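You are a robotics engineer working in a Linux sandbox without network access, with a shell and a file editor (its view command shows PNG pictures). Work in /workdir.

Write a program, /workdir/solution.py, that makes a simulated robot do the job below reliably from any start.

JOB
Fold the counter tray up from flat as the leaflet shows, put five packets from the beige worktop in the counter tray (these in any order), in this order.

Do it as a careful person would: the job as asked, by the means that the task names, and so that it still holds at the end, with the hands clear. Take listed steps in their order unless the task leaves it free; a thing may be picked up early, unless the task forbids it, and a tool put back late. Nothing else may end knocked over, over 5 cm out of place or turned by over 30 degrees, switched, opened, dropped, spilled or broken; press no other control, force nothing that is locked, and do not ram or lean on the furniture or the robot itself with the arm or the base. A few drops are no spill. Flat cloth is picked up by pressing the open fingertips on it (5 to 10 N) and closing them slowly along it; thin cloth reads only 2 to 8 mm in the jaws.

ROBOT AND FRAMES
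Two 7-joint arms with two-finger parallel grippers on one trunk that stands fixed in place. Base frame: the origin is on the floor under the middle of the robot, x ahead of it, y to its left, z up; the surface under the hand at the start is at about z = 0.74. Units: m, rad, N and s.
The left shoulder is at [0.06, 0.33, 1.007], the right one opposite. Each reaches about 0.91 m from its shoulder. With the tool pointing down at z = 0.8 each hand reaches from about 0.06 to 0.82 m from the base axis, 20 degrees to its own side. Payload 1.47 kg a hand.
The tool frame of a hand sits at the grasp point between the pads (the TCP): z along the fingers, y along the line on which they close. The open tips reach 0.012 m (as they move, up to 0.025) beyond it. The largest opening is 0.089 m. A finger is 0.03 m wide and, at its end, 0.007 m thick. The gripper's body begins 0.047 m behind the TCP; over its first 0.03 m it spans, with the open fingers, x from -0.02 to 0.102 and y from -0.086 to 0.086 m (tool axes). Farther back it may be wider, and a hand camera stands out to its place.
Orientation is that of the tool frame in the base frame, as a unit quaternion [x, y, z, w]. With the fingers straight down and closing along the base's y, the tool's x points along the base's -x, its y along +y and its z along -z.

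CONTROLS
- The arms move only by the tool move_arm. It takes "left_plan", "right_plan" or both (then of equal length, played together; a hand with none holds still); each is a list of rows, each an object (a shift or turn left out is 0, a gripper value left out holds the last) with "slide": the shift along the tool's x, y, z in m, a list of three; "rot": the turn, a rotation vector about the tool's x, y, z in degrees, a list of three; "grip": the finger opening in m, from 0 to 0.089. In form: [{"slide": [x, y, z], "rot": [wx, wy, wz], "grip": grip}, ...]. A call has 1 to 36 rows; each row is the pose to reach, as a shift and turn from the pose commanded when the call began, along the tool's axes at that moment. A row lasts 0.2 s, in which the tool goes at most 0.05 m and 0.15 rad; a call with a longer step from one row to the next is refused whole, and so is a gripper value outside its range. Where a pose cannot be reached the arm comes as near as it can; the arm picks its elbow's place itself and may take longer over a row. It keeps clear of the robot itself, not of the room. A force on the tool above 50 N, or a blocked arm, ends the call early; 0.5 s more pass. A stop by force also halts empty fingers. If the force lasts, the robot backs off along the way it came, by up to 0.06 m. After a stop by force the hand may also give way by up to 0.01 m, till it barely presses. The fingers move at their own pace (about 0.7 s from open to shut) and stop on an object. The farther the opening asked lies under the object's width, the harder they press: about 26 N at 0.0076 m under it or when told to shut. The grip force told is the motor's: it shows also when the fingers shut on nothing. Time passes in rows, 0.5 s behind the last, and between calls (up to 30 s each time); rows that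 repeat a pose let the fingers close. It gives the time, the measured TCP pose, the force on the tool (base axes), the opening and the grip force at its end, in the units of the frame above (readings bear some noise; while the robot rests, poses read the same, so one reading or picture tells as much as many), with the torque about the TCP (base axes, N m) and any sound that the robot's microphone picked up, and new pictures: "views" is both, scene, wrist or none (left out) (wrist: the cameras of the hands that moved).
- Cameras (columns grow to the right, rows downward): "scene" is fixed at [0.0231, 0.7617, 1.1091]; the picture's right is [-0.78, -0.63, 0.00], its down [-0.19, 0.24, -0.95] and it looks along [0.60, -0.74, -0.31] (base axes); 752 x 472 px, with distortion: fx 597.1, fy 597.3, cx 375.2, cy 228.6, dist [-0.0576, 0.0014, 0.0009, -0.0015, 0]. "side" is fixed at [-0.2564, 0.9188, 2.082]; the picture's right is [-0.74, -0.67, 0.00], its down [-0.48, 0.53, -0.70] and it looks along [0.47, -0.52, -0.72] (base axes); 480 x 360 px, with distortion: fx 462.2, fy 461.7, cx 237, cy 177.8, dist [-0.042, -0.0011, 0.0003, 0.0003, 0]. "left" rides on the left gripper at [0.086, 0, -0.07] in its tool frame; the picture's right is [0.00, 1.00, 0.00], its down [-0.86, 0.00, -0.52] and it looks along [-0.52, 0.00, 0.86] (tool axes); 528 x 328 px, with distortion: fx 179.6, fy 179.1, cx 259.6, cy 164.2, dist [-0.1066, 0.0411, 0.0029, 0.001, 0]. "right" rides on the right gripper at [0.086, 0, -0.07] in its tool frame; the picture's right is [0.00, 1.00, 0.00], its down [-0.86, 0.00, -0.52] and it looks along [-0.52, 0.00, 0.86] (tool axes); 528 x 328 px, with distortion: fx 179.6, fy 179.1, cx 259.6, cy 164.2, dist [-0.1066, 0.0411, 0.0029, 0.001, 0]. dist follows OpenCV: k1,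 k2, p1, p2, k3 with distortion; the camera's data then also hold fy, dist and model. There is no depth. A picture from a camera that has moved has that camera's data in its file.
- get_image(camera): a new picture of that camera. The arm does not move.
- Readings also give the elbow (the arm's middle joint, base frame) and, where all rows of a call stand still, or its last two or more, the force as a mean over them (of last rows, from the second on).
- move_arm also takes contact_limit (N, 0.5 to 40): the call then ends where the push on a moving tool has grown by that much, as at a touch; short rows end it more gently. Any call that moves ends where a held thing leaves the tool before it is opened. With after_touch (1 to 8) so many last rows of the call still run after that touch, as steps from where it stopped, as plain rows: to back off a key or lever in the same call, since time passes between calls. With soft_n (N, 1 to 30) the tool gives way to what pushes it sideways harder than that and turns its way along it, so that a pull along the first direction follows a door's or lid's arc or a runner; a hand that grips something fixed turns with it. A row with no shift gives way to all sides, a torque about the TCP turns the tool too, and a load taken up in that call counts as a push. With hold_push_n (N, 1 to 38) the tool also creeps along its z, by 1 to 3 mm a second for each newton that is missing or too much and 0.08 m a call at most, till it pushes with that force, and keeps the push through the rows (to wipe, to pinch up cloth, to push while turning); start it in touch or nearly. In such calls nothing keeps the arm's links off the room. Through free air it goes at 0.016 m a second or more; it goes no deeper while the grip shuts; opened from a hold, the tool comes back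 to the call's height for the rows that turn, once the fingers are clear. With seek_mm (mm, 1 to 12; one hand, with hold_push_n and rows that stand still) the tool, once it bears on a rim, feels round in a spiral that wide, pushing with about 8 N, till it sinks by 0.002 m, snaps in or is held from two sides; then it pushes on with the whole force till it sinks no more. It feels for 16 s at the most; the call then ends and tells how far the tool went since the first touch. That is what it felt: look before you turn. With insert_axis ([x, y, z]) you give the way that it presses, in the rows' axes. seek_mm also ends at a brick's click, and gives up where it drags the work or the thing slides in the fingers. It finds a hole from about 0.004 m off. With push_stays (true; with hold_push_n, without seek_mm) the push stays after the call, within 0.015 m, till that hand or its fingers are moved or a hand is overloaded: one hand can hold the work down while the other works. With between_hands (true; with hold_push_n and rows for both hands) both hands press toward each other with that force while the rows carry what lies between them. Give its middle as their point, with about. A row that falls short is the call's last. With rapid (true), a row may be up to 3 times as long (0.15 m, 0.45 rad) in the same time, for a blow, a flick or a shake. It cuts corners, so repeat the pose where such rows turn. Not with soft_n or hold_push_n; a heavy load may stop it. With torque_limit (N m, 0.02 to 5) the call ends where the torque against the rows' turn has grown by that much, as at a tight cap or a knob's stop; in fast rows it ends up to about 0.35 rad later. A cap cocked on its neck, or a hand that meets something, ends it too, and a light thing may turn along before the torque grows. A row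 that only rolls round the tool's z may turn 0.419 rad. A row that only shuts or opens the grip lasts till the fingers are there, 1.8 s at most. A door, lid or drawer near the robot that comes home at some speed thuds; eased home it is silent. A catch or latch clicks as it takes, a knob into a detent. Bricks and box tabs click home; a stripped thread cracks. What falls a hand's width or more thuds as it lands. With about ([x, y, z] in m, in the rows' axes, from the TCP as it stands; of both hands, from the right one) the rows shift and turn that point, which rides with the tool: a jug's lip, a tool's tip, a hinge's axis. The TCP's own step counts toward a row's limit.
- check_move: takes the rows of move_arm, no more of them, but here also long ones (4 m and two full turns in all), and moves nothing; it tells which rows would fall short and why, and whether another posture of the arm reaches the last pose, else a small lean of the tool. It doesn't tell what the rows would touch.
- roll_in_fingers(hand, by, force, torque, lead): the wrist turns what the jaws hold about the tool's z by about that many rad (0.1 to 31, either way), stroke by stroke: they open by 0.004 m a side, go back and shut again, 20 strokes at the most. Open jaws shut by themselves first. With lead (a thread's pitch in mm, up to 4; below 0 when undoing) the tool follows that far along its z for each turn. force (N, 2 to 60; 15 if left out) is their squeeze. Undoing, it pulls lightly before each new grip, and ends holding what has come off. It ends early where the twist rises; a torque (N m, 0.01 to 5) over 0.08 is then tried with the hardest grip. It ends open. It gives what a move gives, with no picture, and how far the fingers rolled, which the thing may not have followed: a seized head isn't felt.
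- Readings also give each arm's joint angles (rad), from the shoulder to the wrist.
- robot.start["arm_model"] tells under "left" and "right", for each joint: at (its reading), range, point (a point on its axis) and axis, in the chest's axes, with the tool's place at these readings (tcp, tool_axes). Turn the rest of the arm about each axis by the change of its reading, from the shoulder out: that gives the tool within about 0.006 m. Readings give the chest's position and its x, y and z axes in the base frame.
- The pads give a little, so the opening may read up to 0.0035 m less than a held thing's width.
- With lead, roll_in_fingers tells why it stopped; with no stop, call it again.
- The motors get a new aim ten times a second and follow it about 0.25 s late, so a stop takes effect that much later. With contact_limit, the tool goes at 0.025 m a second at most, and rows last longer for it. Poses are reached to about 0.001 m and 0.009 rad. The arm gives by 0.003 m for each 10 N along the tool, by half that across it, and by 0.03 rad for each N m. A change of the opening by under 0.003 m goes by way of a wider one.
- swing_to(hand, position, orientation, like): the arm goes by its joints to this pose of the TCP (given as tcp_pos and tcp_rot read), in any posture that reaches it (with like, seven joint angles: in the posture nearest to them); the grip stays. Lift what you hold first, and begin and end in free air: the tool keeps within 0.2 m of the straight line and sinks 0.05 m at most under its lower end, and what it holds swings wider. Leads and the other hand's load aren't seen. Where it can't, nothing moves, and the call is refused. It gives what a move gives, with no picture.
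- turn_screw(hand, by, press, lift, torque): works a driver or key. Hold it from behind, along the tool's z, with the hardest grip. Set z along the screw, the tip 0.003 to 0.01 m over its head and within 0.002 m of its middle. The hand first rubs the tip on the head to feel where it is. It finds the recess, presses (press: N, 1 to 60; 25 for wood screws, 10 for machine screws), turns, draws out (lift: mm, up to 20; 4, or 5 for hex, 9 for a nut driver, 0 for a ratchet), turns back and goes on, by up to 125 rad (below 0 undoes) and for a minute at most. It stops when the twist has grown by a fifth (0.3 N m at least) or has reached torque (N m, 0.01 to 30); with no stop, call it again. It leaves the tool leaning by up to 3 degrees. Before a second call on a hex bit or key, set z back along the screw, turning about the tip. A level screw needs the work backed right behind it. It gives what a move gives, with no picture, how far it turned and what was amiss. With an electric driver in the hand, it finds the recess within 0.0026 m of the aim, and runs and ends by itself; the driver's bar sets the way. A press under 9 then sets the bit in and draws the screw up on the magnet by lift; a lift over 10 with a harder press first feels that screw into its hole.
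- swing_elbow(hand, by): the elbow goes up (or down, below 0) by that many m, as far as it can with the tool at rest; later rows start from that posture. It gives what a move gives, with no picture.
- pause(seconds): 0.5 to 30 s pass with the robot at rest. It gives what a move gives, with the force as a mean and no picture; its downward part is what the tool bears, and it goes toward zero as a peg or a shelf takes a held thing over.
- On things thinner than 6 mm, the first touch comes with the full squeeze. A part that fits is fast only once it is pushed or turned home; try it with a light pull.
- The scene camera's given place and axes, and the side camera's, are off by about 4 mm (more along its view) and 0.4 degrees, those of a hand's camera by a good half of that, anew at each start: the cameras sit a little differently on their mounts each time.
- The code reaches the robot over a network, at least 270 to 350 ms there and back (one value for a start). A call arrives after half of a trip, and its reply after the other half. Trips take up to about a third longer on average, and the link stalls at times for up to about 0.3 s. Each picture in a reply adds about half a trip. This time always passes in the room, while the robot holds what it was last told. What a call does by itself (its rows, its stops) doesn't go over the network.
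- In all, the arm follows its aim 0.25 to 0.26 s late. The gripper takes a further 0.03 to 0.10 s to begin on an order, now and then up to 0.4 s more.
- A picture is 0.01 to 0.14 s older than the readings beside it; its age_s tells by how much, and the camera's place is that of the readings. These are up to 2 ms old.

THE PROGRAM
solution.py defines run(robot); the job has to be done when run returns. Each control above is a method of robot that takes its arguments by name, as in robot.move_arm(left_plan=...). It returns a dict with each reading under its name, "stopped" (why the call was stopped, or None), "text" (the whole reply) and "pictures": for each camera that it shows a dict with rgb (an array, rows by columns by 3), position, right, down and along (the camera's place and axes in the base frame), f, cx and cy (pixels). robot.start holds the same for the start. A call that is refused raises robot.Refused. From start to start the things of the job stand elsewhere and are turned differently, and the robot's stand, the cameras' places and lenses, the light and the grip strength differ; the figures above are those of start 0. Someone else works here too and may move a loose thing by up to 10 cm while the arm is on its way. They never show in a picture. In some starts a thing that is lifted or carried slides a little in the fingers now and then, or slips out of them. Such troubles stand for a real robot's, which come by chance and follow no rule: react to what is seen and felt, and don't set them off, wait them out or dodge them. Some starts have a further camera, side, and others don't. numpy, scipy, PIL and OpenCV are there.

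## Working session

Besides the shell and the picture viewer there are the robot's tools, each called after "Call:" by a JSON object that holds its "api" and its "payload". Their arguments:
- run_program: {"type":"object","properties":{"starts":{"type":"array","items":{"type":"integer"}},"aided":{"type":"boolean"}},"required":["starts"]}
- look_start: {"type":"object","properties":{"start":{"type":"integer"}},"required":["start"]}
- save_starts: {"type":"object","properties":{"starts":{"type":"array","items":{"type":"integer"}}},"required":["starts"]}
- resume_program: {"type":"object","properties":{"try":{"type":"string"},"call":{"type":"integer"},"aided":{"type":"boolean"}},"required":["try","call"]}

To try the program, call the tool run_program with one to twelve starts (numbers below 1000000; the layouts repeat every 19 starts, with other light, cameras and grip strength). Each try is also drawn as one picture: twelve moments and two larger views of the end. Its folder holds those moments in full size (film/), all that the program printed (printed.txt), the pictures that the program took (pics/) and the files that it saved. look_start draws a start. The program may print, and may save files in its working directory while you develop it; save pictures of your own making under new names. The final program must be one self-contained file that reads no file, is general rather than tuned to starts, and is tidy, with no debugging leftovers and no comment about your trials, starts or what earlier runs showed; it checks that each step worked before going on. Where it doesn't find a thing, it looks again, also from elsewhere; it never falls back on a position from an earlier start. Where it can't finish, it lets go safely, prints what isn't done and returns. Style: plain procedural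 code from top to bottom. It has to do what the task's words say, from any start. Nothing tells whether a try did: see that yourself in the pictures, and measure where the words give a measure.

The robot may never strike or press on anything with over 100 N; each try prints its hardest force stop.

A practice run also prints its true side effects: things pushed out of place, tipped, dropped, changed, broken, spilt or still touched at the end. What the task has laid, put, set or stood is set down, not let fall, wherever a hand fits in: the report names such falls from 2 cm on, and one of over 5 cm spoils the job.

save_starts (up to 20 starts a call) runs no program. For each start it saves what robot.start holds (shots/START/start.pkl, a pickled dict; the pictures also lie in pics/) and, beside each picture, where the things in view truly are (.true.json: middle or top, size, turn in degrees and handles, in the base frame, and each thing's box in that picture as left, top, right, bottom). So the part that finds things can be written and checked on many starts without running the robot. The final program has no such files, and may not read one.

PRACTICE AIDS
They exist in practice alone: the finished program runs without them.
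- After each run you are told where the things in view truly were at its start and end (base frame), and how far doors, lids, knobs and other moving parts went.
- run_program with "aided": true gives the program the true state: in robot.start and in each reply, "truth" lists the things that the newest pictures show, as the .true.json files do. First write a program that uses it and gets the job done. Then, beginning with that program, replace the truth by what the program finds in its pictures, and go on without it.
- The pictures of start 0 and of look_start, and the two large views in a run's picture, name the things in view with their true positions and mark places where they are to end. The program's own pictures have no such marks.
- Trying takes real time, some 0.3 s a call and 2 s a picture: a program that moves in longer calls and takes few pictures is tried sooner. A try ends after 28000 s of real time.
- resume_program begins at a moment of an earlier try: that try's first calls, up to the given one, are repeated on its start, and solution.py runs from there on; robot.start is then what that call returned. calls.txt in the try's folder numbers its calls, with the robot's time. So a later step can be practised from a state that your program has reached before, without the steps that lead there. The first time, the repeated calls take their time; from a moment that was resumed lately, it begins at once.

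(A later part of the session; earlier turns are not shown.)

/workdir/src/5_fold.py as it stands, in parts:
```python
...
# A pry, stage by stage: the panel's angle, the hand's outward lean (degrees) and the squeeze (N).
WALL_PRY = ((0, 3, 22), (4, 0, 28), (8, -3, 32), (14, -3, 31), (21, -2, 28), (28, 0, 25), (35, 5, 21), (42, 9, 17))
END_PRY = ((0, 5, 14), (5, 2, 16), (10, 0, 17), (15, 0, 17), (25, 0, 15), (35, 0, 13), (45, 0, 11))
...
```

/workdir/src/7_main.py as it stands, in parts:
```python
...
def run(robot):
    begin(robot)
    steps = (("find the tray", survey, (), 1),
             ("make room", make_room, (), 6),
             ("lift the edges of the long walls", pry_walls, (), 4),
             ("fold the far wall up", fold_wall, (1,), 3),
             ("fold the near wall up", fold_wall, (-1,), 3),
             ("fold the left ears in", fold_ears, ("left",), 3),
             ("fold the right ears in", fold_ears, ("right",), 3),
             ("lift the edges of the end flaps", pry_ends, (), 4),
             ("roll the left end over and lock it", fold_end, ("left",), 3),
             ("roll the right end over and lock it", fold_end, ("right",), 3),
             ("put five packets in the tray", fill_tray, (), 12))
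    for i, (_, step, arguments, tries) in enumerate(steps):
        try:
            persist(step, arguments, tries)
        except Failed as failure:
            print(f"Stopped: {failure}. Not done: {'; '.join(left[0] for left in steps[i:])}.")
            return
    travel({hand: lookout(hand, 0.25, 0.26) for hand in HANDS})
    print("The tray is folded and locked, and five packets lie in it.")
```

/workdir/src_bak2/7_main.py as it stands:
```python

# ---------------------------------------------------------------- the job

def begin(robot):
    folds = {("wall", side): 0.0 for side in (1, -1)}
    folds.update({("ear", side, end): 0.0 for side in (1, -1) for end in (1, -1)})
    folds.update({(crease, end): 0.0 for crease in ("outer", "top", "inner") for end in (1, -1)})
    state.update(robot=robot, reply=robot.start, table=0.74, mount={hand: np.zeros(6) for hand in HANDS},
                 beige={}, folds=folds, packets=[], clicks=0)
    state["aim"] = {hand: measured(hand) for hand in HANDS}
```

```bash
cd /workdir && cat src/6_packets.py
```

```text
# ---------------------------------------------------------------- packets, and room to work

GRASP_HEIGHT, GRASP_OPENING, SQUEEZE, CARRY = 0.031, 0.062, 0.030, 0.105
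FINGER_BOX = ((0.015, PACKET_WIDTH / 2 + 0.012),)
# Packets lie crosswise in the tray and in a zigzag, which leaves room for the fingers: places from its middle.
ZIGZAG = np.array([(0.028 * (-1) ** abs(i), 0.048 * i, np.pi / 2) for i in range(-2, 3)])


def box_points(box):
    return place_grid((0, 0, 0), (*box, 0), (box[0] / 3, box[1] / 3, 1))


def hand_for(place):
    return "left" if place[1] > state["tray"][1] else "right"


def grasp_at(hand, place, heading=-45):
    """The pose that closes across a packet, with the camera nearest that heading. Far off, the wrist leans back."""
    c, u, _ = axes(place)
    camera = min((u, -u), key=lambda way: abs(heading_of(hand, pointing_down(way)) - heading))
    home = (SHOULDER * (1, SIDE[hand], 1) - c) * (1, 1, 0)
    for lean in range(0, 36, 5):
        pose = c + UP * GRASP_HEIGHT, leaning(home, lean) @ pointing_down(camera), GRASP_OPENING
        if stretch(hand, raised(pose, CRUISE - GRASP_HEIGHT)) < REACH:
            break
    return pose


def is_far(place):
    return grasp_at(hand_for(place), place)[1][2, 2] > -0.99


def by_its_ends(place):
    """Whether a packet lies so near a wall or another packet that the fingers have more room at its ends."""
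    walls = [(HALF_LENGTH - 0.004, HALF_WIDTH)]
    outside = np.sign(clearance(state["tray"], axes(place)[0], walls))
    others = [other for other in state["packets"] + state["inside"] if np.linalg.norm((other - place)[:2]) > 0.025]

    def finger_room(*box):
        points = in_base(place, box_points(box))
        return min([(outside * clearance(state["tray"], points, walls)).min() - 0.012]
                   + [clearance(other, points, PACKET_BOX).min() + 0.008 for other in others])

    return finger_room(0.015, 0.039) < min(0, finger_room(0.052, 0.015) - 0.004)


def holding(hand):
    return measured(hand)[2] > SQUEEZE and state["reply"][hand + "_gripper_force"] > 3


def find_again(hand, place):
    """Look at a packet on the worktop from right above it."""
    for _ in range(4):
        travel({hand: raised(grasp_at(hand, place), CRUISE - GRASP_HEIGHT)})
        views = look([hand])
        found = find_packets(views, place[:2], (0.025, 0.025), 1)
        if not found:
            break
        shift, place = np.linalg.norm((found[0] - place)[:2]), found[0]
        if shift < 0.015:
            return place
    raise Failed("a packet was not where it had been seen")


def pick(hand, place):
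    """Grip the packet at that place. Gives the pose that does."""
    grasp = opened(grasp_at(hand, place + (0, 0, np.pi / 2)), 0.089) if by_its_ends(place) else grasp_at(hand, place)
    travel({hand: raised(grasp, 0.06)})
    lower({hand: grasp})
    move({hand: [opened(grasp, SQUEEZE)] * 2})
    if not holding(hand):
        raise Failed("the fingers closed on no packet")
    state["taken"] = grasp
    return grasp


def set_down(hand, goal, slack=0.018):
    """Carry the held packet to the goal, lower it till it bears on something, and let go."""
    goal = opened(goal, SQUEEZE)
    travel({hand: raised(goal, CARRY - GRASP_HEIGHT)}, CARRY)
    if holding(hand):
        move({hand: [raised(goal, -0.005)]}, 0.005, contact_limit=3)
    if not holding(hand):
        raise Failed("a packet slipped out of the fingers")
    if measured(hand)[0][2] > goal[0][2] + slack:
        raise Failed("a packet met something on its way down")
    release = opened(measured(hand), min(measured(hand)[2] + 0.0095, 0.089))
    move({hand: [release] * 2})
    move({hand: [raised(release, CRUISE - GRASP_HEIGHT)]}, 0.02)


def in_the_way(packet, places):
    """Whether a packet lies where the blank slides through these places, or where the hands fold it at the last."""
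    hull = packet_parts([packet])[0]
    return clearance(places[-1], hull, WORKSPACE).min() < 0 or any(clearance(place, hull, BLANK + FLANKS).min() < 0.008 for place in places)


def park(index, places):
    """Move a packet to the nearest free spot within easy reach that is out of the tray's way."""
    packet = state["packets"][index]
    hand = hand_for(packet)
    spots = place_grid(packet, (0.3, 0.3, 0), (0.015, 0.015, 1))
    good = (room("to_edge", spots) > 0.06) & (room("to_back", spots) > 0.08) & (spots[:, 1] * SIDE[hand] > 0.05)
    good &= np.hypot(spots[:, 0] - SHOULDER[0], np.abs(spots[:, 1]) - SHOULDER[1]) < REACH - 0.04
    for other in state["packets"][:index] + state["packets"][index + 1:]:
        good &= np.linalg.norm((spots - other)[:, :2], axis=1) > 0.095
    spots = sorted(spots[good], key=lambda spot: np.linalg.norm(spot - packet))
    nudges = [(0.015 * a, 0.015 * b, 0) for a, b in CORNERS]
    spot = next((spot for spot in spots if not any(in_the_way(spot + nudge, places) for nudge in nudges)), None)
    if spot is None:
        raise Failed("there was no free spot for a packet")
    packet = find_again(hand, packet)
    grasp = pick(hand, packet)
    set_down(hand, (grasp[0] + np.r_[(spot - packet)[:2], 0], *grasp[1:]))
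    state["packets"][index] = np.r_[spot[:2], packet[2]]
    travel({hand: lookout(hand)})


def shortfall(places, back):
    """By how much each place misses what the next folds need, with that hand at the far wall: at most 0 is good."""
    def at(*points):
        return in_base(places, [(u, v, 0) for u, v in points])[..., :2]

    def overreach(hand, u, v):
        return np.hypot(np.linalg.norm(at((u * SIDE[hand], v))[:, 0] - SHOULDER[:2] * (1, SIDE[hand]), axis=1), 0.1) - REACH

    if min(state["folds"]["wall", side] for side in (1, -1)) < 60:
        borne = at((0, -0.145), (0.153, -0.09), (-0.153, -0.09), (0.285, 0), (-0.285, 0))
        needs = [overreach(back, 0.018, 0.168), 0.2 * (0.02 - places[:, 2] * SIDE[back]), 0.45 - places[:, 0]]
    else:
        borne = at((0.153, -0.105), (-0.153, -0.105), (0.285, -0.02), (-0.285, -0.02))
        needs = [overreach(hand, 0.16, 0.13) for hand in HANDS] + [0.43 - places[:, 0]]
    tall = at(*[(u, 0.129) for u in np.linspace(-0.22, 0.22, 7)], (0.26, 0.07), (-0.26, 0.07))
    return np.max(needs + [0.005 - room("to_edge", borne).min(axis=1), 0.06 - room("to_back", tall).min(axis=1),
                           np.abs(places[:, 1]) - 0.15, 0.2 * (np.abs(places[:, 2]) - 0.45)], axis=0)


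def working_place():
    """The nearest place where the tray can be folded, and the hand for its far wall there."""
    for hand in HANDS:
        if shortfall(state["tray"][None], hand)[0] <= 0:
            return state["tray"], hand
    places = place_grid((0.55, 0, 0), (0.12, 0.15, 0.45), (0.005, 0.01, 0.025))
    effort = np.linalg.norm((places - state["tray"]) * (1, 1, 0.25), axis=1)
    cost = np.array([effort + 20 * np.maximum(shortfall(places, hand) + 0.015, 0) for hand in HANDS])
    hand, best = np.unravel_index(np.argmin(cost), cost.shape)
    return places[best], HANDS[hand]


def slide_tray(goal):
    """Take the card lightly between two pads at its ends and slide it to the goal."""
    for lean in range(0, 25, 4):
        if max(stretch(hand, end_pose(hand, (at_ends(hand)[2], 0), 4.5, side=-lean)) for hand in HANDS) < REACH - 0.01:
            break
    poses = flank(at_ends, -lean)
    move(poses((0.008, 0, 4.5, (0, 1)), (0, 0, 4.5, (5, 1))), 0.004)
    for state["tray"] in np.linspace(state["tray"], goal, 4)[1:]:
        move(poses((0, 0.0005, 4.5, (5, 0))), 0.008)
    move(poses((0.008, 0.001, 4.5, (0, 0)), (0.008, 0.07, 4.5, (0, 0))))
    locate_tray()


def make_room():
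    """Bring the tray to where both hands can fold it, with no packet in the way."""
    for _ in range(3):
        goal, state["back"] = working_place()
        places = np.linspace(state["tray"], goal, 8)
        for index, packet in enumerate(state["packets"]):
            if in_the_way(packet, places):
                park(index, places)
        locate_tray()
        if np.linalg.norm((goal - state["tray"]) * (1, 1, 0.25)) < 0.012:
            return
        slide_tray(goal)


def from_tray(slot):
    """A place that is given from the tray's middle, in the base frame."""
    return np.r_[in_base(state["tray"], [(slot[1], slot[0], 0)])[0, :2], state["tray"][2] + slot[2]]


def plan_slots():
    """Places from the tray's middle, from right to left, for the packets that are not yet in it, and how crowded they are."""
    count = PACKET_COUNT - len(state["inside"])
    spots = place_grid((0, 0, 0), (0.028, 0.096, 0), (0.007, 0.008, 1))
    slots = np.vstack([spots, spots + (0, 0, np.pi / 2)])
    places = np.array([from_tray(slot) for slot in slots])
    points = in_base(places, np.vstack([box_points(box) for box in PACKET_BOX + FINGER_BOX]))

    def overlap(place, boxes):
        return np.maximum(0.002 - clearance(place, points, boxes), 0).sum(axis=1)

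    def cost(plan):
        return alone[plan].sum() + np.triu(paired[plan][:, plan], 1).sum()

    alone = 0.01 * np.linalg.norm((slots[:, None] - ZIGZAG) * (1, 1, 0.01), axis=2).min(axis=1)
    alone += sum(overlap(place, PACKET_BOX) for place in state["inside"])
    paired = np.array([overlap(place, PACKET_BOX + FINGER_BOX) for place in places])
    paired = (paired + paired.T) / 2
    plans = [list(np.argsort(alone)[:count])] + np.random.default_rng(0).integers(len(slots), size=(300, count)).tolist()
    for plan in plans:
        for _ in range(4 * count):
            plan.pop(0)
            plan.append(np.argmin(alone + paired[plan].sum(axis=0)))
    plan = min(plans, key=cost)
    return sorted(slots[plan], key=lambda slot: slot[1]), cost(plan)


def straighten():
    """Take the packet that lies most askew in the tray to a place where it leaves room for the rest."""
    askew = [min(np.linalg.norm((from_tray(slot) - packet)[:2]) for slot in ZIGZAG) for packet in state["inside"]]
    packet = state["inside"].pop(np.argmax(askew))
    goal = min((from_tray(slot) for slot in plan_slots()[0]), key=lambda place: np.linalg.norm((place - packet)[:2]))
    hand = hand_for(packet)
    travel({OTHER[hand]: lookout(OTHER[hand], 0.19, 0.26)})
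    turned = np.pi / 2 * by_its_ends(packet)
    pick(hand, packet)
    set_down(hand, grasp_at(hand, goal + (0, 0, turned)))
    state["inside"].append(goal)


def stow(hand, packet, slot):
    """Put a packet in the tray."""
    travel({OTHER[hand]: lookout(OTHER[hand], 0.19, 0.26)})
    packet = find_again(hand, packet)
    if by_its_ends(packet):
        raise Failed("there was no room to grip a packet")
    pick(hand, packet)
    travel({hand: opened(raised(grasp_at(hand, from_tray(slot)), CARRY - GRASP_HEIGHT + CARD), SQUEEZE)}, CARRY)
    if holding(hand):
        confirm_tray(HANDS)
    set_down(hand, raised(grasp_at(hand, from_tray(slot)), CARD))


def fill_tray():
    """Stow the packets from the tray's middle outward, so that none is carried over another, and count them."""
    for index, packet in enumerate(state["packets"]):
        if is_far(packet) or by_its_ends(packet):
            park(index, [state["tray"]])
    if state["packets"] and plan_slots()[1] > 0.05:
        straighten()
    slots = plan_slots()[0] if state["packets"] else []
    state["packets"].sort(key=lambda packet: abs(packet[1] - state["tray"][1]))
    while state["packets"]:
        hand = hand_for(state["packets"][0])
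        count = sum(hand_for(packet) == hand for packet in state["packets"])
        stow(hand, state["packets"][0], slots.pop(count - 1 if hand == "right" else -count))
        state["packets"].pop(0)
    locate_tray()
    look_inside()
    if len(state["inside"]) < PACKET_COUNT:
        raise Failed(f"only {len(state['inside'])} packets were seen in the tray")
```

```bash
cd /workdir && cat src/3_motion.py src/4_survey.py
```

```text
# ---------------------------------------------------------------- moving

def measured(hand):
    reply = state["reply"]
    rotation = Rotation.from_quat(reply[hand + "_tcp_rot"]).as_matrix()
    return np.array(reply[hand + "_tcp_pos"]), rotation, reply[hand + "_finger_gap"]


def force_on(hand):
    return np.array(state["reply"][hand + "_contact_force"])


def tip_length(opening):
    """How far the fingertips reach beyond the TCP."""
    return np.sqrt(0.0549 ** 2 - (opening / 2 - 0.0093) ** 2) - 0.0297


def pointing_down(camera):
    """The tool with its fingers straight down and its camera on that side."""
    x = unit([camera[0], camera[1], 0])
    return np.column_stack([x, np.cross(-UP, x), -UP])


def leaning(way, degrees):
    """The turn that tips the wrist that way."""
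    return turn(np.cross(UP, way), degrees)


def tips_at(point, rotation, opening=0.0):
    """The pose with that point midway between the fingertips."""
    return point - rotation[:, 2] * tip_length(opening), rotation, opening


def pad_at(point, rotation, opening, way):
    """The pose in which the pad of the finger that is farther that way ends at the point."""
    return tips_at(point - rotation[:, 1] * np.sign(rotation[:, 1] @ way) * opening / 2, rotation, opening)


def raised(pose, height):
    return pose[0] + UP * height, pose[1], pose[2]


def opened(pose, opening):
    return pose[0], pose[1], opening


def stretch(hand, pose):
    """How far the wrist is from the shoulder."""
    return np.linalg.norm(pose[0] - WRIST * pose[1][:, 2] - SHOULDER * (1, SIDE[hand], 1), axis=-1)


def jacobian(hand):
    model = state["robot"].start["arm_model"][hand]
    rotation, shift, points, joint_axes = np.eye(3), np.zeros(3), [], []
    for point, axis, at, now in zip(model["point"], model["axis"], model["at"], state["reply"][hand + "_joint angles"]):
        points.append(rotation @ point + shift)
        joint_axes.append(unit(rotation @ axis))
        joint = Rotation.from_rotvec(joint_axes[-1] * (now - at)).as_matrix()
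        rotation, shift = joint @ rotation, joint @ (shift - points[-1]) + points[-1]
    return np.vstack([np.cross(joint_axes, rotation @ model["tcp"] + shift - points).T, np.transpose(joint_axes)])


def braced(hand, pose, force, at=None, torque=np.zeros(3)):
    """The pose to ask for so that the yielding arm stands at pose while the force acts on it at that point."""
    J = jacobian(hand)
    torque = torque if at is None else np.cross(at - pose[0], force)
    give = J @ (JOINT_GIVE * (J.T @ np.r_[force, torque]))
    return pose[0] - give[:3], Rotation.from_rotvec(-give[3:]).as_matrix() @ pose[1], pose[2]


def angle_between(a, b):
    return Rotation.from_matrix(a[1].T @ b[1]).magnitude()


def between(a, b, share):
    rotation = Rotation.from_rotvec(Rotation.from_matrix(a[1].T @ b[1]).as_rotvec() * share).as_matrix()
    return a[0] + share * (b[0] - a[0]), a[1] @ rotation, a[2] + share * (b[2] - a[2])


def short_rows(goals, step):
    """The way from the hands' aims through the goals, cut into rows that the arms accept."""
    rows = []
    for a, b in zip([state["aim"]] + goals, goals):
        count = max(max(np.linalg.norm(b[hand][0] - a[hand][0]) / step, angle_between(a[hand], b[hand]) / 0.14) for hand in b)
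        count = max(int(np.ceil(count - 1e-6)), 1)
        rows += [{hand: between(a[hand], b[hand], (i + 1) / count) for hand in b} for i in range(count)]
    return rows


def plan_for(hand, rows):
    position, rotation, opening = state["aim"][hand]
    plan = []
    for goal in (row[hand] for row in rows):
        plan.append({"slide": (rotation.T @ (goal[0] - position)).tolist(),
                     "rot": Rotation.from_matrix(rotation.T @ goal[1]).as_rotvec(degrees=True).tolist()})
        if abs(goal[2] - opening) > 1e-6:
            plan[-1]["grip"] = opening = float(np.clip(goal[2], 0, 0.089))
    return plan


def take_reply(reply):
    state["reply"] = reply
    state["clicks"] += str(reply.get("heard")).count("click")


def move(ways, step=0.04, **options):
    """Take each hand through its list of poses, both in step. False if a touch or the loss of a load broke in."""
    count = max(len(way) for way in ways.values())
    rows = [{hand: way[min(i, len(way) - 1)] for hand, way in ways.items()} for i in range(count)]
    kept = True
    while rows:
        rows = short_rows(rows, step)
        done = min(len(rows), 36)
        plans = {hand + "_plan": plan_for(hand, rows[:done]) for hand in ways}
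        try:
            take_reply(state["robot"].move_arm(views="none", **plans, **options))
        except state["robot"].Refused as refusal:
            raise Failed(f"a move was refused ({refusal})")
        stopped = state["reply"]["stopped"]
        if stopped:
            done = int((re.findall(r"row (\d+)", stopped) + [done])[0])
        misses = []
        for hand in ways:
            asked = rows[done - 1][hand]
            felt = braced(hand, measured(hand), force_on(hand), torque=state["reply"][hand + "_torque"])
            misses.append(max(np.linalg.norm(felt[0] - asked[0]), angle_between(felt, asked) / 10))
            astray = misses[-1] > 0.003 and np.linalg.norm(force_on(hand)) < 2.5
            state["aim"][hand] = opened(felt, asked[2]) if stopped or astray or "hold_push_n" in options else asked
        if stopped and "as much as was asked" in stopped:
            return False
        if stopped and "left the tool" not in stopped:
            raise Failed(stopped)
        if done == len(rows) and max(misses) > 0.01 and "out of reach" in state["reply"]["text"]:
            raise Failed("a pose was out of reach")
        kept = kept and not stopped
        rows = rows[done:] or (rows[-1:] if stopped else [])
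    return kept


def wait(seconds):
    for _ in range(int(np.ceil(seconds / 30))):
        take_reply(state["robot"].pause(seconds=min(seconds, 30)))


def heading_of(hand, rotation):
    """Where the camera stands: 0 is away from the robot, 90 toward the other hand. The wrist turns from -140 to 220."""
    return (140 - SIDE[hand] * np.degrees(np.arctan2(rotation[1, 0], rotation[0, 0]))) % 360 - 140


def wound_heading(hand):
    """The hand's heading now, with the whole turns that its last joint tells of."""
    heading = heading_of(hand, measured(hand)[1])
    return heading - 360 * round((heading + np.degrees(state["reply"][hand + "_joint angles"][6])) / 360)


def travel(goals, height=CRUISE):
    """Take the hands up, over everything on the worktop and down to their goals."""
    ways = {}
    for hand, goal in goals.items():
        now = opened(measured(hand), state["aim"][hand][2])
        a, b = (raised(pose, max(state["table"] + height - pose[0][2], 0)) for pose in (now, goal))
        if np.linalg.norm((goal[0] - now[0])[:2]) < 0.02 and angle_between(now, goal) < 0.2:
            a = b = now
        spin = SIDE[hand] * (wound_heading(hand) - heading_of(hand, goal[1]))
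        rest = Rotation.from_matrix(goal[1] @ (turn(UP, spin) @ now[1]).T).as_rotvec()
        shares = np.linspace(0, 1, 4) if a is not now or abs(spin) > 90 else []
        ways[hand] = [(a[0] + t * (b[0] - a[0]), Rotation.from_rotvec(rest * t).as_matrix() @ turn(UP, spin * t) @ now[1],
                       now[2] + t * (goal[2] - now[2])) for t in shares] + [goal]
    kept = move(ways)
    if any(np.linalg.norm(state["aim"][hand][0] - goal[0]) > 1e-6 for hand, goal in goals.items()):
        kept = move({hand: [goal] for hand, goal in goals.items()}) and kept
    return kept


def lower(goals):
    """Take the hands down slowly to goals where they should meet nothing."""
    if not move({hand: [goal] for hand, goal in goals.items()}, 0.01, contact_limit=6):
        raise Failed("something was in the hand's way")


def feel_down(poses):
    """Lower the hands to poses in which they should just touch. Gives how much higher each one does."""
    heights, found = dict.fromkeys(poses, 0.003), {}
    while len(found) < len(poses):
        move({hand: [raised(pose, found.get(hand, heights[hand]))] for hand, pose in poses.items()}, 0.01)
        for hand in set(poses) - set(found):
            if force_on(hand)[2] > 2.5:
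                found[hand] = heights[hand] + force_on(hand)[2] / STIFFNESS
            elif heights[hand] < -0.008:
                raise Failed("the fingers felt nothing under them")
            heights[hand] -= 0.0015
    return found

# ---------------------------------------------------------------- finding the things

MAP_STEP = 0.005
WORKTOP = (0.58, 0), (0.34, 0.68)
STANDS = (0, 0.23, 0.2), (0.08, 0.34, 0.2), (0.06, 0.2, 0.28)
# Boxes round the tray's middle as half sizes (u, v): what the flat blank covers, and what the folding hands need.
BLANK = (FLAP_EDGE + 0.004, HALF_WIDTH), (EAR_HINGE + EAR, HALF_WIDTH + WALL)
FLANKS = ((0.305, 0.02),)
WORKSPACE = (0.325, 0.028), (0.275, 0.085), (0.24, 0.155), (0.05, 0.2)


def look(hands=HANDS):
    return [make_view(hand, state["robot"].get_image(camera=hand)["pictures"][hand]) for hand in hands]


def look_around(ahead, apart, height):
    """Pictures of the worktop to all sides, from two points that are that far ahead of the tray and to its sides."""
    x, y = np.clip(state["tray"][0] - 0.03, 0.42, 0.52) + ahead, np.clip(state["tray"][1], -0.1, 0.1)
    views = []
    for camera in (150, 75, 0, -90):
        travel({hand: (np.array([x, y + side * apart, state["table"] + height]), pointing_down(heading_2d(-side * camera)), PAD_OPENING)
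                for hand, side in SIDE.items()})
        views += look()
    return views


def map_worktop(views):
    """Note how far each spot of the worktop is from its edge, and from what stands at its back."""
    grid = worktop_grid(MAP_STEP)
    bare = np.max([sample(view["ground"], project(view, grid)) for view in views], axis=0) > 0.5
    labels = ndimage.label(ndimage.binary_opening(bare, iterations=2))[0]
    covered = clearance(state["tray"], grid, BLANK) < 0.01
    bare = np.isin(labels, labels[ndimage.binary_dilation(covered, iterations=2)]) & (labels > 0)
    top = np.zeros(bare.shape, np.uint8)
    cv2.fillConvexPoly(top, cv2.convexHull(np.argwhere(bare)[:, ::-1].astype(np.int32)), 1)
    for packet in state["packets"]:
        covered |= clearance(packet, grid, PACKET_BOX) < 0.025
    free = ndimage.binary_fill_holes(ndimage.binary_closing(bare | covered)) & (top > 0)
    state["to_edge"] = ndimage.distance_transform_edt(top) * MAP_STEP
    state["to_back"] = ndimage.distance_transform_edt(free | (grid[..., 0] < state["tray"][0] + 0.05)) * MAP_STEP


def room(name, points):
    cells = (points[..., :2] - worktop_grid(MAP_STEP)[0, 0, :2]) / MAP_STEP
    return ndimage.map_coordinates(state[name], np.moveaxis(cells, -1, 0), order=1)


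def survey():
    """Find the flat tray, the errors of the cameras' mounts, the packets and the free worktop."""
    first = [make_view(hand, state["robot"].start["pictures"][hand]) for hand in HANDS]
    state["tray"] = search_tray(first, (0.58, 0, 0), (0.2, 0.3, 1.5))
    for i, stand in enumerate(STANDS):
        views = look_around(*stand)
        state["tray"] = search_tray(views, state["tray"], (0.14 + 0.08 * i, 0.14 + 0.08 * i, 0.5 + 0.5 * i))
        state["packets"] = find_packets(views, *WORKTOP, PACKET_COUNT)
        found = fit_tray(views, state["tray"], mounts=True)
        if found:
            state["tray"] = found[0]
            state["packets"] = find_packets(views, *WORKTOP, PACKET_COUNT)
            if len(state["packets"]) == PACKET_COUNT or stand == STANDS[-1]:
                return map_worktop(views)
    raise Failed("the flat tray was not found")


def lookout(hand, height=0.17, along=0.17):
    """A pose over the hand's end of the tray from which its camera sees all of it."""
    c, u, _ = axes(state["tray"])
    return c + u * SIDE[hand] * along + UP * height, pointing_down(u * SIDE[hand]), SQUEEZE if holding(hand) else PAD_OPENING


def look_inside():
    """Find the packets in the tray from right above it."""
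    c, u, v = axes(state["tray"])
    travel({hand: (c + u * side * 0.125 - v * 0.04 + UP * 0.14, pointing_down(v), PAD_OPENING) for hand, side in SIDE.items()})
    state["inside"] = find_inside(look())


def locate_tray(free=()):
    """Find the tray anew, with the angles of its raised walls and of the creases named in free."""
    free = sorted({*free, *[("wall", side) for side in (1, -1) if state["folds"]["wall", side] > 5]})
    for height in (0.17, 0.22, 0.27):
        travel({hand: lookout(hand, height) for hand in HANDS})
        views = look()
        found = fit_tray(views, state["tray"], free) or fit_tray(views, search_tray(views, state["tray"], (0.14, 0.14, 0.6)), free)
        if found:
            state["tray"] = found[0]
            state["folds"].update(found[1])
            return
    raise Failed("the tray was not found")


def confirm_tray(hands):
    """Look once more just before a touch, and follow a small shift of the tray."""
    found = fit_tray(look(hands), state["tray"])
    if not found or np.abs((found[0] - state["tray"]) * (1, 1, 0.15)).max() > 0.015:
        raise Failed("the tray was not where it had been seen")
    state["tray"] = found[0]


def take_stock():
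    """Find the tray and every packet anew."""
    locate_tray()
    if min(state["folds"]["top", end] for end in (1, -1)) > 45:
        look_inside()
    missing = PACKET_COUNT - len(state["inside"])
    state["packets"] = []
    for stand in STANDS:
        if len(state["packets"]) < missing:
            found = find_packets(look_around(*stand), *WORKTOP, missing)
            state["packets"] += [a for a in found if all(np.linalg.norm((a - b)[:2]) > 0.03 for b in state["packets"])]
    del state["packets"][missing:]
```

```bash
cd /workdir && cat src/2_vision.py; cat dev/hooks.py dev/mk.sh dev/lg.sh dev/full.py
```

```text
# ---------------------------------------------------------------- seeing

def camera_of(view, mount=None):
    """The place and axes of a picture's camera, with the error of its mount taken out."""
    mount = state["mount"][view["name"]] if mount is None else mount
    return view["position"] + mount[:3] @ view["axes"], Rotation.from_rotvec(mount[3:]).as_matrix() @ view["axes"]


def project(view, points, mount=None):
    position, camera_axes = camera_of(view, mount)
    p = (np.asarray(points) - position) @ camera_axes.T
    return p[..., :2] / np.maximum(p[..., 2:], 0.005) * view["focus"] + view["centre"]


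def sample(image, pixels):
    """Values of an image at these pixels; 0 outside it."""
    flat = np.clip(pixels, -10, 2000).astype(np.float32).reshape(-1, pixels.shape[-2], 2)
    parts = [cv2.remap(image, flat[i:i + 30000], None, cv2.INTER_LINEAR) for i in range(0, len(flat), 30000)]
    return np.concatenate(parts).reshape(pixels.shape[:-1])


def worktop_grid(step, x=(0.2, 1.0), y=(-0.75, 0.75)):
    X, Y = np.meshgrid(np.arange(x[0], x[1], step), np.arange(y[0], y[1], step), indexing="ij")
    return np.stack([X, Y, np.full_like(X, state["table"])], axis=-1)


def make_view(name, picture):
    """A picture without its distortion, and how much each pixel is bare worktop, coloured or yellow."""
    focus = np.array([picture["f"], picture.get("fy", picture["f"])])
    centre = np.array([picture["cx"], picture["cy"]])
    K = np.array([[focus[0], 0, centre[0]], [0, focus[1], centre[1]], [0, 0, 1]])
    rgb = cv2.undistort(np.ascontiguousarray(picture["rgb"]), K, np.array(picture.get("dist", np.zeros(5)), float))
    rgb = cv2.GaussianBlur(rgb.astype(np.float32), (0, 0), 0.6)
    if name in HANDS:
        rgb[int(centre[1] + 0.62 * focus[1]):] = 0
    view = dict(name=name, focus=focus, centre=centre, position=np.array(picture["position"], float),
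                axes=np.array([picture["right"], picture["down"], picture["along"]], float), bright=rgb[..., 1])
    logs = np.log(rgb + 4)
    a, b = logs[..., 0] - logs[..., 1], logs[..., 1] - logs[..., 2]
    if name not in state["beige"]:
        pixels = project(view, worktop_grid(0.01, (0.42, 0.75), (-0.45, 0.45)))
        A, B, G = (sample(m, pixels) for m in (a, b, rgb[..., 1]))
        pale = (G > 70) & (np.abs(A - 0.1) < 0.15) & (np.abs(B - 0.22) < 0.17)
        if pale.sum() > 100:
            state["beige"][name] = np.median(A[pale]), np.median(B[pale])
    a0, b0 = state["beige"].get(name, (0.1, 0.2))
    a, b, lit = a - a0, b - b0, rgb[..., 0] > 35
    view["wrapper"] = np.maximum(np.clip((0.65 - a) / 0.2, 0, 1), (a > 0.97) & (rgb[..., 0] > 0.5 * np.percentile(rgb[..., 0], 90))).astype(np.float32)
    view["colour"] = (np.clip(np.maximum(a / 0.78, b / 1.25), 0, 1) * lit).astype(np.float32)
    view["yellow"] = (np.clip(np.maximum(b / 0.9, (a - 0.95) / 0.3 * (b > 0.05)), 0, 1) * lit).astype(np.float32)
    view["ground"] = ((np.abs(a - 0.03) < 0.13) & (b > -0.085) & (b < 0.25) & (rgb[..., 1] > 45)).astype(np.float32)
    return view


def outlines(view, parts):
    """For each convex part, its points and the order of those that bound it in the picture."""
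    eye = camera_of(view)[0]
    found = []
    for points in parts:
        if len(points) < 10:
            normal = unit(np.cross(points[1] - points[0], points[2] - points[1]))
            shift = normal * np.sign(normal @ (eye - points[0])) * CARD / 2
        else:
            shift = np.zeros(3)
        pixels = np.clip(project(view, points + shift), -5000, 5000)
        found.append((shift, pixels, cv2.convexHull(pixels.astype(np.float32), returnPoints=False).ravel()))
    return found


def silhouette(view, parts):
    mask = np.zeros(view["ground"].shape, np.uint8)
    for _, pixels, order in outlines(view, parts):
        cv2.fillConvexPoly(mask, np.round(pixels[order] * 8).astype(np.int32), 1, shift=3)
    return mask.astype(np.float32)


def edge_matches(view, parts, reach, hidden):
    """Points on the silhouette of the parts, each with the nearest place where colour meets bare worktop."""
    rows, first = [], 0
    for points, (shift, pixels, order) in zip(parts, outlines(view, parts)):
        for i, j in zip(order, np.roll(order, -1)):
            along = pixels[j] - pixels[i]
            count = int(min(np.linalg.norm(along) / 3, 100))
            if count:
                normal = unit([along[1], -along[0]])
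                rows += [(first + i, first + j, (k + 0.5) / count, *normal, *shift) for k in range(count)]
        first += len(points)
    rows = np.array(rows).reshape(-1, 8)
    ends, share, normal, shift = rows[:, :2].astype(int), rows[:, 2:3], rows[:, 3:5], rows[:, 5:]
    points = np.vstack(parts)
    at = project(view, points[ends[:, 0]] * (1 - share) + points[ends[:, 1]] * share + shift)
    if not len(at):
        return None
    offsets = np.arange(-reach, reach + 0.1, 0.5)
    line = at[:, None] + normal[:, None] * offsets[:, None]
    colour = sample(view["colour"], line)
    edge = (colour[:, :-1] >= 0.36) & (colour[:, 1:] < 0.36)
    edge &= sample(view["ground"], line + 3 * normal[:, None])[:, :-1] > 0.5
    edge &= sample(view["colour"], line - 2 * normal[:, None])[:, :-1] > 0.5
    k = np.argmin(np.where(edge, np.abs(offsets[:-1]), 99), axis=1)
    n = np.arange(len(k))
    offset = offsets[k] + 0.5 * (colour[n, k] - 0.36) / np.maximum(colour[n, k] - colour[n, k + 1], 1e-3)
    outside = (at + 2.5 * normal)[None]
    seen = (sample(silhouette(view, parts), outside)[0] < 0.3) & (sample(hidden, outside)[0] < 0.3)
    keep = seen & edge.any(axis=1)
    clear = seen & (sample(np.maximum(view["ground"], view["colour"]), outside)[0] > 0.5)
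    return dict(ends=ends[keep], share=share[keep], normal=normal[keep], shift=shift[keep],
                goal=(at + normal * offset[:, None])[keep], clear=clear.sum())


def fit_outline(views, shape, guess, spread, others=(), reaches=(8, 5, 3, 3), mounts=False):
    """Refine the numbers of a shape, and on request the cameras' mounts, till its outline lies on the pictures' edges.

    Gives the numbers, their standard errors and the share of the outline in plain sight that lies on an edge.
    """
    names = sorted({view["name"] for view in views}) if mounts else []
    size = len(guess)
    prior = np.concatenate([guess] + [np.zeros(6) for _ in names])
    spread = np.concatenate([spread] + [[0.0025] * 3 + [0.004] * 3 for _ in names])
    values = np.concatenate([guess] + [state["mount"][name] for name in names])
    hidden = [cv2.dilate(silhouette(view, others), np.ones((5, 5))) for view in views]
    for reach in reaches:
        matches = [(view, edge_matches(view, shape(values[:size]), reach, mask)) for view, mask in zip(views, hidden)]
        matches = [(view, m) for view, m in matches if m is not None]
        if sum(len(m["goal"]) for _, m in matches) < 8:
            return values[:size], spread[:size], 0.0

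        def misfit(x):
            points = np.vstack(shape(x[:size]))
            errors = []
            for view, m in matches:
                mount = x[size + 6 * names.index(view["name"]):][:6] if mounts else None
                p = points[m["ends"][:, 0]] * (1 - m["share"]) + points[m["ends"][:, 1]] * m["share"] + m["shift"]
                errors.append(((project(view, p, mount) - m["goal"]) * m["normal"]).sum(axis=1))
            return np.concatenate(errors)

        error = misfit(values)
        slope = np.column_stack([(misfit(values + 1e-3 * d) - error) / 1e-3 for d in np.diag(spread)])
        step = np.zeros(len(values))
        for _ in range(5):
            weight = 0.25 / (1 + ((error + slope @ step) / (reach / 4)) ** 2)
            normal = slope.T @ (slope * weight[:, None]) + np.eye(len(values))
            step = -np.linalg.solve(normal, slope.T @ (weight * error) + (values - prior) / spread)
        values = values + step * spread
        for i, name in enumerate(names):
            state["mount"][name] = values[size + 6 * i:size + 6 * i + 6]
    share = (np.abs(error + slope @ step) < 1.5).sum() / max(sum(m["clear"] for _, m in matches), 1)
    return values[:size], (np.sqrt(np.diag(np.linalg.inv(normal))) * spread)[:size], share


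def score_places(views, maps, places, inside, around):
    """How well each place shows colour at the points inside and bare worktop at the points around."""
    points = np.vstack([inside, around])
    signs = np.r_[np.full(len(inside), 1 / len(inside)), np.full(len(around), -1 / len(around))]
    scores = np.zeros(len(places))
    for i in range(0, len(places), 4000):
        world = in_base(places[i:i + 4000], points)
        for view, image in zip(views, maps):
            scores[i:i + 4000] += sample(image, project(view, world)) @ signs
    return scores / len(views)


def tray_parts(place, folds):
    return [in_base(place, panel) for panel in tray_panels(folds)]


def packet_parts(places):
    return [in_base(place, packet_hull()) for place in places]


def search_tray(views, middle, reach):
    """The best place for the tray, as it is folded now, within that reach of a middle."""
    panels = tray_panels(state["folds"])
    inside = np.vstack([0.85 * p + 0.15 * p.mean(axis=0) for p in panels] + [0.5 * panels[0]])
    plan = np.zeros((80, 140), np.uint8)
    for panel in panels:
        cv2.fillConvexPoly(plan, np.round(panel[:, :2] / 0.005 + (70, 40)).astype(np.int32), 1)
    rim = cv2.findContours(cv2.dilate(plan, np.ones((9, 9))), cv2.RETR_EXTERNAL, cv2.CHAIN_APPROX_NONE)[0][0][::6, 0]
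    around = np.column_stack([(rim - (70, 40)) * 0.005, np.zeros(len(rim))])
    maps = [cv2.GaussianBlur(view["colour"] * (1 - view["yellow"]) - view["ground"], (0, 0), 2) for view in views]
    for step in ((0.02, 0.02, 0.1), (0.005, 0.005, 0.025)):
        places = place_grid(middle, reach, step)
        middle, reach = places[np.argmax(score_places(views, maps, places, inside, around))], step
    return middle


def fit_tray(views, place, free=(), mounts=False):
    """The tray's place and the angles of the creases named in free; None if the pictures don't bear them out."""
    def shape(x):
        return tray_parts(x[:3], {**state["folds"], **dict(zip(free, x[3:]))})

    guess = np.r_[place, [state["folds"][name] for name in free]]
    spread = np.r_[0.02, 0.02, 0.1, [15.0] * len(free)]
    x, error, share = fit_outline(views, shape, guess, spread, packet_parts(state["packets"]), (12, 8, 5, 3, 3), mounts)
    if share < 0.6 or max(error[:2]) > 0.003 or error[2] > 0.012:
        return None
    return x[:3], dict(zip(free, x[3:]))


def search_packets(views, spots, most, screens=()):
    """Places of the packets at these spots, the plainest first. Screens are parts that may hide them."""
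    inside = np.array([(u, v, 0.02) for u in (-0.03, -0.015, 0, 0.015, 0.03) for v in (-0.015, 0, 0.015)] + [(0, 0, 0.035)])
    around = np.array([(u, v, 0.02) for u in (-0.03, 0, 0.03) for v in (-0.032, 0.032)] + [(u, v, 0.02) for u in (-0.048, 0.048) for v in (-0.012, 0.012)])
    maps, yellow = [], []
    for view in views:
        free = 1 - cv2.dilate(silhouette(view, screens), np.ones((3, 3)))
        maps.append(cv2.GaussianBlur((np.maximum(view["yellow"], 0.5 * view["colour"]) - view["ground"]) * free, (0, 0), 1))
        yellow.append(sample(cv2.GaussianBlur(view["yellow"], (0, 0), 3) * (maps[-1] > 0), project(view, in_base(spots, [(0, 0, 0.02)])))[:, 0])
    places = (spots[np.max(yellow, axis=0) > 0.15, None] + np.arange(-6, 6)[:, None] * (0, 0, np.pi / 12)).reshape(-1, 3)
    scores = np.array([score_places([view], [image], places, inside, around) for view, image in zip(views, maps)])
    scores = scores.max(axis=0) + np.minimum(scores.min(axis=0), 0) + 0.3 * scores.mean(axis=0)
    found = []
    while len(found) < most and len(places) and scores.max() > 1.0:
        found.append(places[np.argmax(scores)])
        _, u, v = axes(found[-1])
        offset = places[:, :2] - found[-1][:2]
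        scores[(offset @ u[:2] / 0.062) ** 2 + (offset @ v[:2] / 0.038) ** 2 < 1] = 0
    for i, place in enumerate(found):
        others = list(screens) + packet_parts(found[:i] + found[i + 1:])
        found[i] = fit_outline(views, lambda x: packet_parts([x]), place, (0.01, 0.01, 0.3), others, (5, 4, 3))[0]
    return found


def find_packets(views, middle, reach, most):
    """Places of the packets on the worktop within that reach of a middle."""
    spots = place_grid((*middle, 0), (*reach, 0), (0.008, 0.008, 1))
    return search_packets(views, spots, most, tray_parts(state["tray"], state["folds"]))


def find_inside(views):
    """Places of the packets in the tray, where its red floor is the ground that they stand out from."""
    rim = in_base(state["tray"], [(a * (HALF_LENGTH - 0.008), b * (HALF_WIDTH - 0.004), WALL) for a, b in CORNERS])
    inner = []
    for view in views:
        opening = silhouette(view, [rim]) * (view["bright"] > 0)
        wrapper = cv2.morphologyEx(view["wrapper"] * opening, cv2.MORPH_CLOSE, np.ones((5, 5)))
        inner.append({**view, "position": view["position"] - UP * CARD, "colour": wrapper, "yellow": wrapper, "ground": opening - wrapper})
    spots = place_grid((0, 0, 0), (HALF_LENGTH - 0.02, HALF_WIDTH - 0.015, 0), (0.006, 0.006, 1))
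    return search_packets(inner, in_base(state["tray"], spots) * (1, 1, 0), PACKET_COUNT)

# ======================================================== dev hooks
import sys, pickle, base64, time as _time
np.set_printoptions(precision=1, suppress=True, linewidth=250)
_LOG = open('log.txt', 'w')
D = dict(calls=0, truth={}, packets=[], verbose=True, scene=False, seen=set())
def log(*a): print(*a, file=_LOG, flush=True)
def _wrap(a): return (a + np.pi / 2) % np.pi - np.pi / 2
def _note(r):
    tr = r.get('truth')
    if not tr: return
    if isinstance(tr, dict): tr = tr.get('things', tr)
    D['prev_packets'] = D.get('now_packets', []); D['now_packets'] = [t for t in tr if t['name'] == 'packet']; D['last_packets'] = D['now_packets'] + D['prev_packets']
    for t in tr:
        if t['name'] == 'packet': D['packets'] = [p for p in D['packets'] if np.hypot(p['centre'][0] - t['centre'][0], p['centre'][1] - t['centre'][1]) > 0.03] + [t]
        else: D['truth'][t['name']] = t
def _pl(t): return np.array([t['centre'][0], t['centre'][1], _wrap(np.radians(t['yaw'] - 90))])
def _err(a, b): return np.r_[(a[:2] - b[:2]) * 1000, np.degrees(_wrap(a[2] - b[2]))]
def true_folds():
    T = D['truth']
    if 'counter tray' not in T: return {}
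    c, u, v = axes(_pl(T['counter tray'])); f = {}
    for n, t in T.items():
        if 'now' not in t: continue
        d = np.array(t['pivot']) - c; e, s = int(np.sign(d @ u)), int(np.sign(d @ v))
        k = ('ear', s, e) if 'ear' in n else ('outer', e) if 'outer' in n else ('inner', e) if 'inner' in n else ('top', e) if 'top' in n else ('wall', s)
        f[k] = t['now']
    return f
def angles():
    f = true_folds()
    if not f: return ''
    g = lambda *k: '%.0f' % f[k] if k in f else '?'
    return 'W %s %s | ' % (g('wall', 1), g('wall', -1)) + ' | '.join('%s E %s %s F %s %s %s' % (n, g('ear', 1, e), g('ear', -1, e), g('outer', e), g('top', e), g('inner', e)) for n, e in (('L', 1), ('R', -1))) + (' tilt %s' % D['truth']['counter tray']['tilt'] if D['truth']['counter tray']['tilt'] else '')
def tray_err():
    return str(_err(state['tray'], _pl(D['truth']['counter tray']))) if 'counter tray' in D['truth'] and 'tray' in state else ''
class Spy:
    def __init__(s, robot): s._r = robot; s.start = robot.start; s.Refused = robot.Refused; _note(robot.start)
    def __getattr__(s, n):
        f = getattr(s._r, n)
        def g(**kw):
            r = f(**kw); D['calls'] += 1; _note(r)
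            if r.get('heard'): log('      heard', r['heard'])
            if r.get('stopped'): log('      STOP', D['calls'], r['stopped'][:130])
            if n != 'check_move' and 'out of reach' in r.get('text', ''): log('      REACH', [l for l in r['text'].split('\n') if 'out of reach' in l][0][:220])
            return r
        return g
_move = move
def move(ways, step=0.04, **options):
    fr = sys._getframe(1); who = '%s:%d' % (fr.f_code.co_name, fr.f_lineno - fr.f_code.co_firstlineno)
    try: return _move(ways, step, **options)
    finally:
        if D['verbose'] and fr.f_code.co_name not in ('travel', 'feel_down'):
            if D['scene']: state['robot'].get_image(camera='scene')
            c, u, v = axes(state['tray']) if 'tray' in state else (0, np.eye(3)[1], np.eye(3)[0]); B = np.array([u, v, UP])
            log('   %d %s' % (D['calls'], who), ' | '.join('%s e%s f%s g%.1f/%.0f' % (h[0], B @ (measured(h)[0] - ways[h][-1][0]) * 1000 if h in ways else '', np.round(B @ force_on(h)).astype(int), measured(h)[2] * 1000, state['reply'][h + '_gripper_force']) for h in HANDS if h in ways or np.linalg.norm(force_on(h)) > 3).replace('  ', ' ').replace('[ ', '['), angles() if D['scene'] else '')
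def _logged(name, after):
    f = globals()[name]
    def g(*a, **k):
        r = f(*a, **k); after(r, *a, **k); return r
    globals()[name] = g
_logged('locate_tray', lambda r, free=(): log('  located', D['calls'], np.round(state['tray'] * (1000, 1000, 57.3)).astype(int), 'err', tray_err(), D['fit'], ' '.join('%s=%.0f' % (''.join(map(str, k)), state['folds'][k]) for k in sorted({*free, ('wall', 1), ('wall', -1)})), '||', angles()))
_logged('confirm_tray', lambda r, hands: log('  confirmed err', tray_err(), D['fit']))
_logged('feel_down', lambda r, poses: log('  felt', {h[0]: round(1000 * x, 1) for h, x in r.items()}))
def packet_errs():
    return [np.round(min((_err(q, _pl(t)) for t in D['packets']), key=lambda e: np.hypot(*e[:2]))).astype(int) for q in state['packets']] if D['packets'] else len(state['packets'])
_logged('survey', lambda r: log('survey', np.round(state['tray'] * (1000, 1000, 57.3)).astype(int), 'err', tray_err(), 'mounts', *[m * 1000 for m in state['mount'].values()], 'packets', *np.atleast_1d(packet_errs())))
def checkpoint(name):
    log('== %s call %d t=%.0f' % (name, D['calls'], state['reply']['time']))
    pickle.dump((D['calls'], {k: v for k, v in state.items() if k not in ('robot', 'reply')}), open('cp_%d.pkl' % D['calls'], 'wb'))
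_begin = begin
def begin(robot):
    _begin(Spy(robot))
    if 'SAVED' in globals():
        D['calls'], saved = pickle.loads(base64.b64decode(SAVED)); state.update(saved); D['steps'] = 0
        state['reply'] = state['robot'].pause(seconds=0.5)
_fit_outline = fit_outline
def fit_outline(*a, **k):
    r = _fit_outline(*a, **k); D['fit'] = 'share %.2f sd %s' % (r[2], r[1][:3] * (1000, 1000, 57.3)); return r
_fit_tray = fit_tray
def fit_tray(views, place, free=(), mounts=False):
    r = _fit_tray(views, place, free, mounts)
    if r is None or D.get('dump'):
        if r is None: log('  NOFIT', D['calls'], D['fit'], angles())
        pickle.dump(([{k: (x.astype(np.float16) if getattr(x, 'ndim', 0) == 2 and x.size > 100 else x) for k, x in w.items()} for w in views], place, free, {k: v for k, v in state.items() if k not in ('robot', 'reply')}, D['truth']), open('fit_%d.pkl' % D['calls'], 'wb'))
    return r
def dump_views(name, views):
    pickle.dump((views, {k: v for k, v in state.items() if k not in ('robot', 'reply')}, D['truth'], D.get('last_packets', [])), open('%s_%d.pkl' % (name, D['calls']), 'wb'))

_persist = persist
def persist(step, arguments, tries):
    name = step.__name__ + str(arguments or '')
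    D['steps'] = D.get('steps', 0) + 1
    if D['steps'] <= state.get('done_steps', 0): return
    if D['steps'] > D.get('stop_after', 99): raise Failed('dev stop')
    _persist(step, arguments, tries); state['done_steps'] = D['steps']; checkpoint(name + ' ' + angles())
_let_go = let_go
def let_go():
    import traceback; e = sys.exc_info()[1]
    log('FAILED', D['calls'], e, [(f.name, f.lineno) for f in traceback.extract_tb(e.__traceback__)][1:5] if e else '', angles()); state['robot'].get_image(camera='scene'); log('   now', angles()); _let_go()
_find_inside = find_inside
def find_inside(views):
    r = _find_inside(views)
    if D.get('dump_inside', True): dump_views('inside', [{k: (x.astype(np.float16) if getattr(x, 'ndim', 0) == 2 and x.size > 100 else x) for k, x in w.items()} for w in views])
    log('  inside', len(r), *[np.round(min((_err(q, _pl(t)) for t in D['last_packets']), key=lambda e: np.hypot(*e[:2]))).astype(int) for q in r] if D.get('last_packets') else []); return r
_logged('take_stock', lambda r: log('  stock', len(state['inside']), *[np.round(p * (1000, 1000, 57.3)).astype(int) for p in state['packets']]))
_logged('park', lambda r, i, places: log('  parked', np.round(state['packets'][i] * (1000, 1000, 57.3)).astype(int)))
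_logged('working_place', lambda r: log('  working place', np.round(r[0] * (1000, 1000, 57.3)).astype(int), r[1]))
_logged('plan_slots', lambda r: log('  slots %.3f' % r[1], *[np.round(p * (1000, 1000, 57.3)).astype(int) for p in r[0]]))
# mk.sh test.py [checkpoint.pkl]
cd /workdir; cat src/*.py dev/hooks.py $1 > solution.py
if [ -n "$2" ]; then python3 -c "
import base64,sys; print('SAVED = %r' % base64.b64encode(open('$2','rb').read()))" >> solution.py; fi
python3 -c "import ast; ast.parse(open('solution.py').read())"
# lg.sh [n runs] [grep pattern]
for d in $(ls -d /workdir/runs/* | tail -${1:-1}); do echo "## $d"; grep -E "${2:-.}" $d/log.txt | sed -E 's/\[ +/[/g; s/([^ ]) +/\1 /g' | cut -c1-250; tail -4 $d/printed.txt | cut -c1-250; done
```

```bash
cd /workdir && python3 - <<'E'
import re
p='src/7_main.py'; s=open(p).read()
s=s.replace('''             ("fold the left ears in",''','''             ("bring the ends within reach", make_room, (), 6),
             ("fold the left ears in",''')
open(p,'w').write(s)
p='src/5_fold.py'; s=open(p).read()
s=s.replace("((0, 3, 22), (4, 0, 28), (8, -3, 32), (14, -3, 31), (21, -2, 28), (28, 0, 25), (35, 5, 21), (42, 9, 17))","((0, 3, 24), (4, 0, 32), (8, -3, 37), (14, -3, 36), (21, -2, 32), (28, 0, 27), (35, 5, 22), (42, 9, 17))")
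open(p,'w').write(s)
E
sh dev/mk.sh dev/full.py
```

```text
(no output)
```

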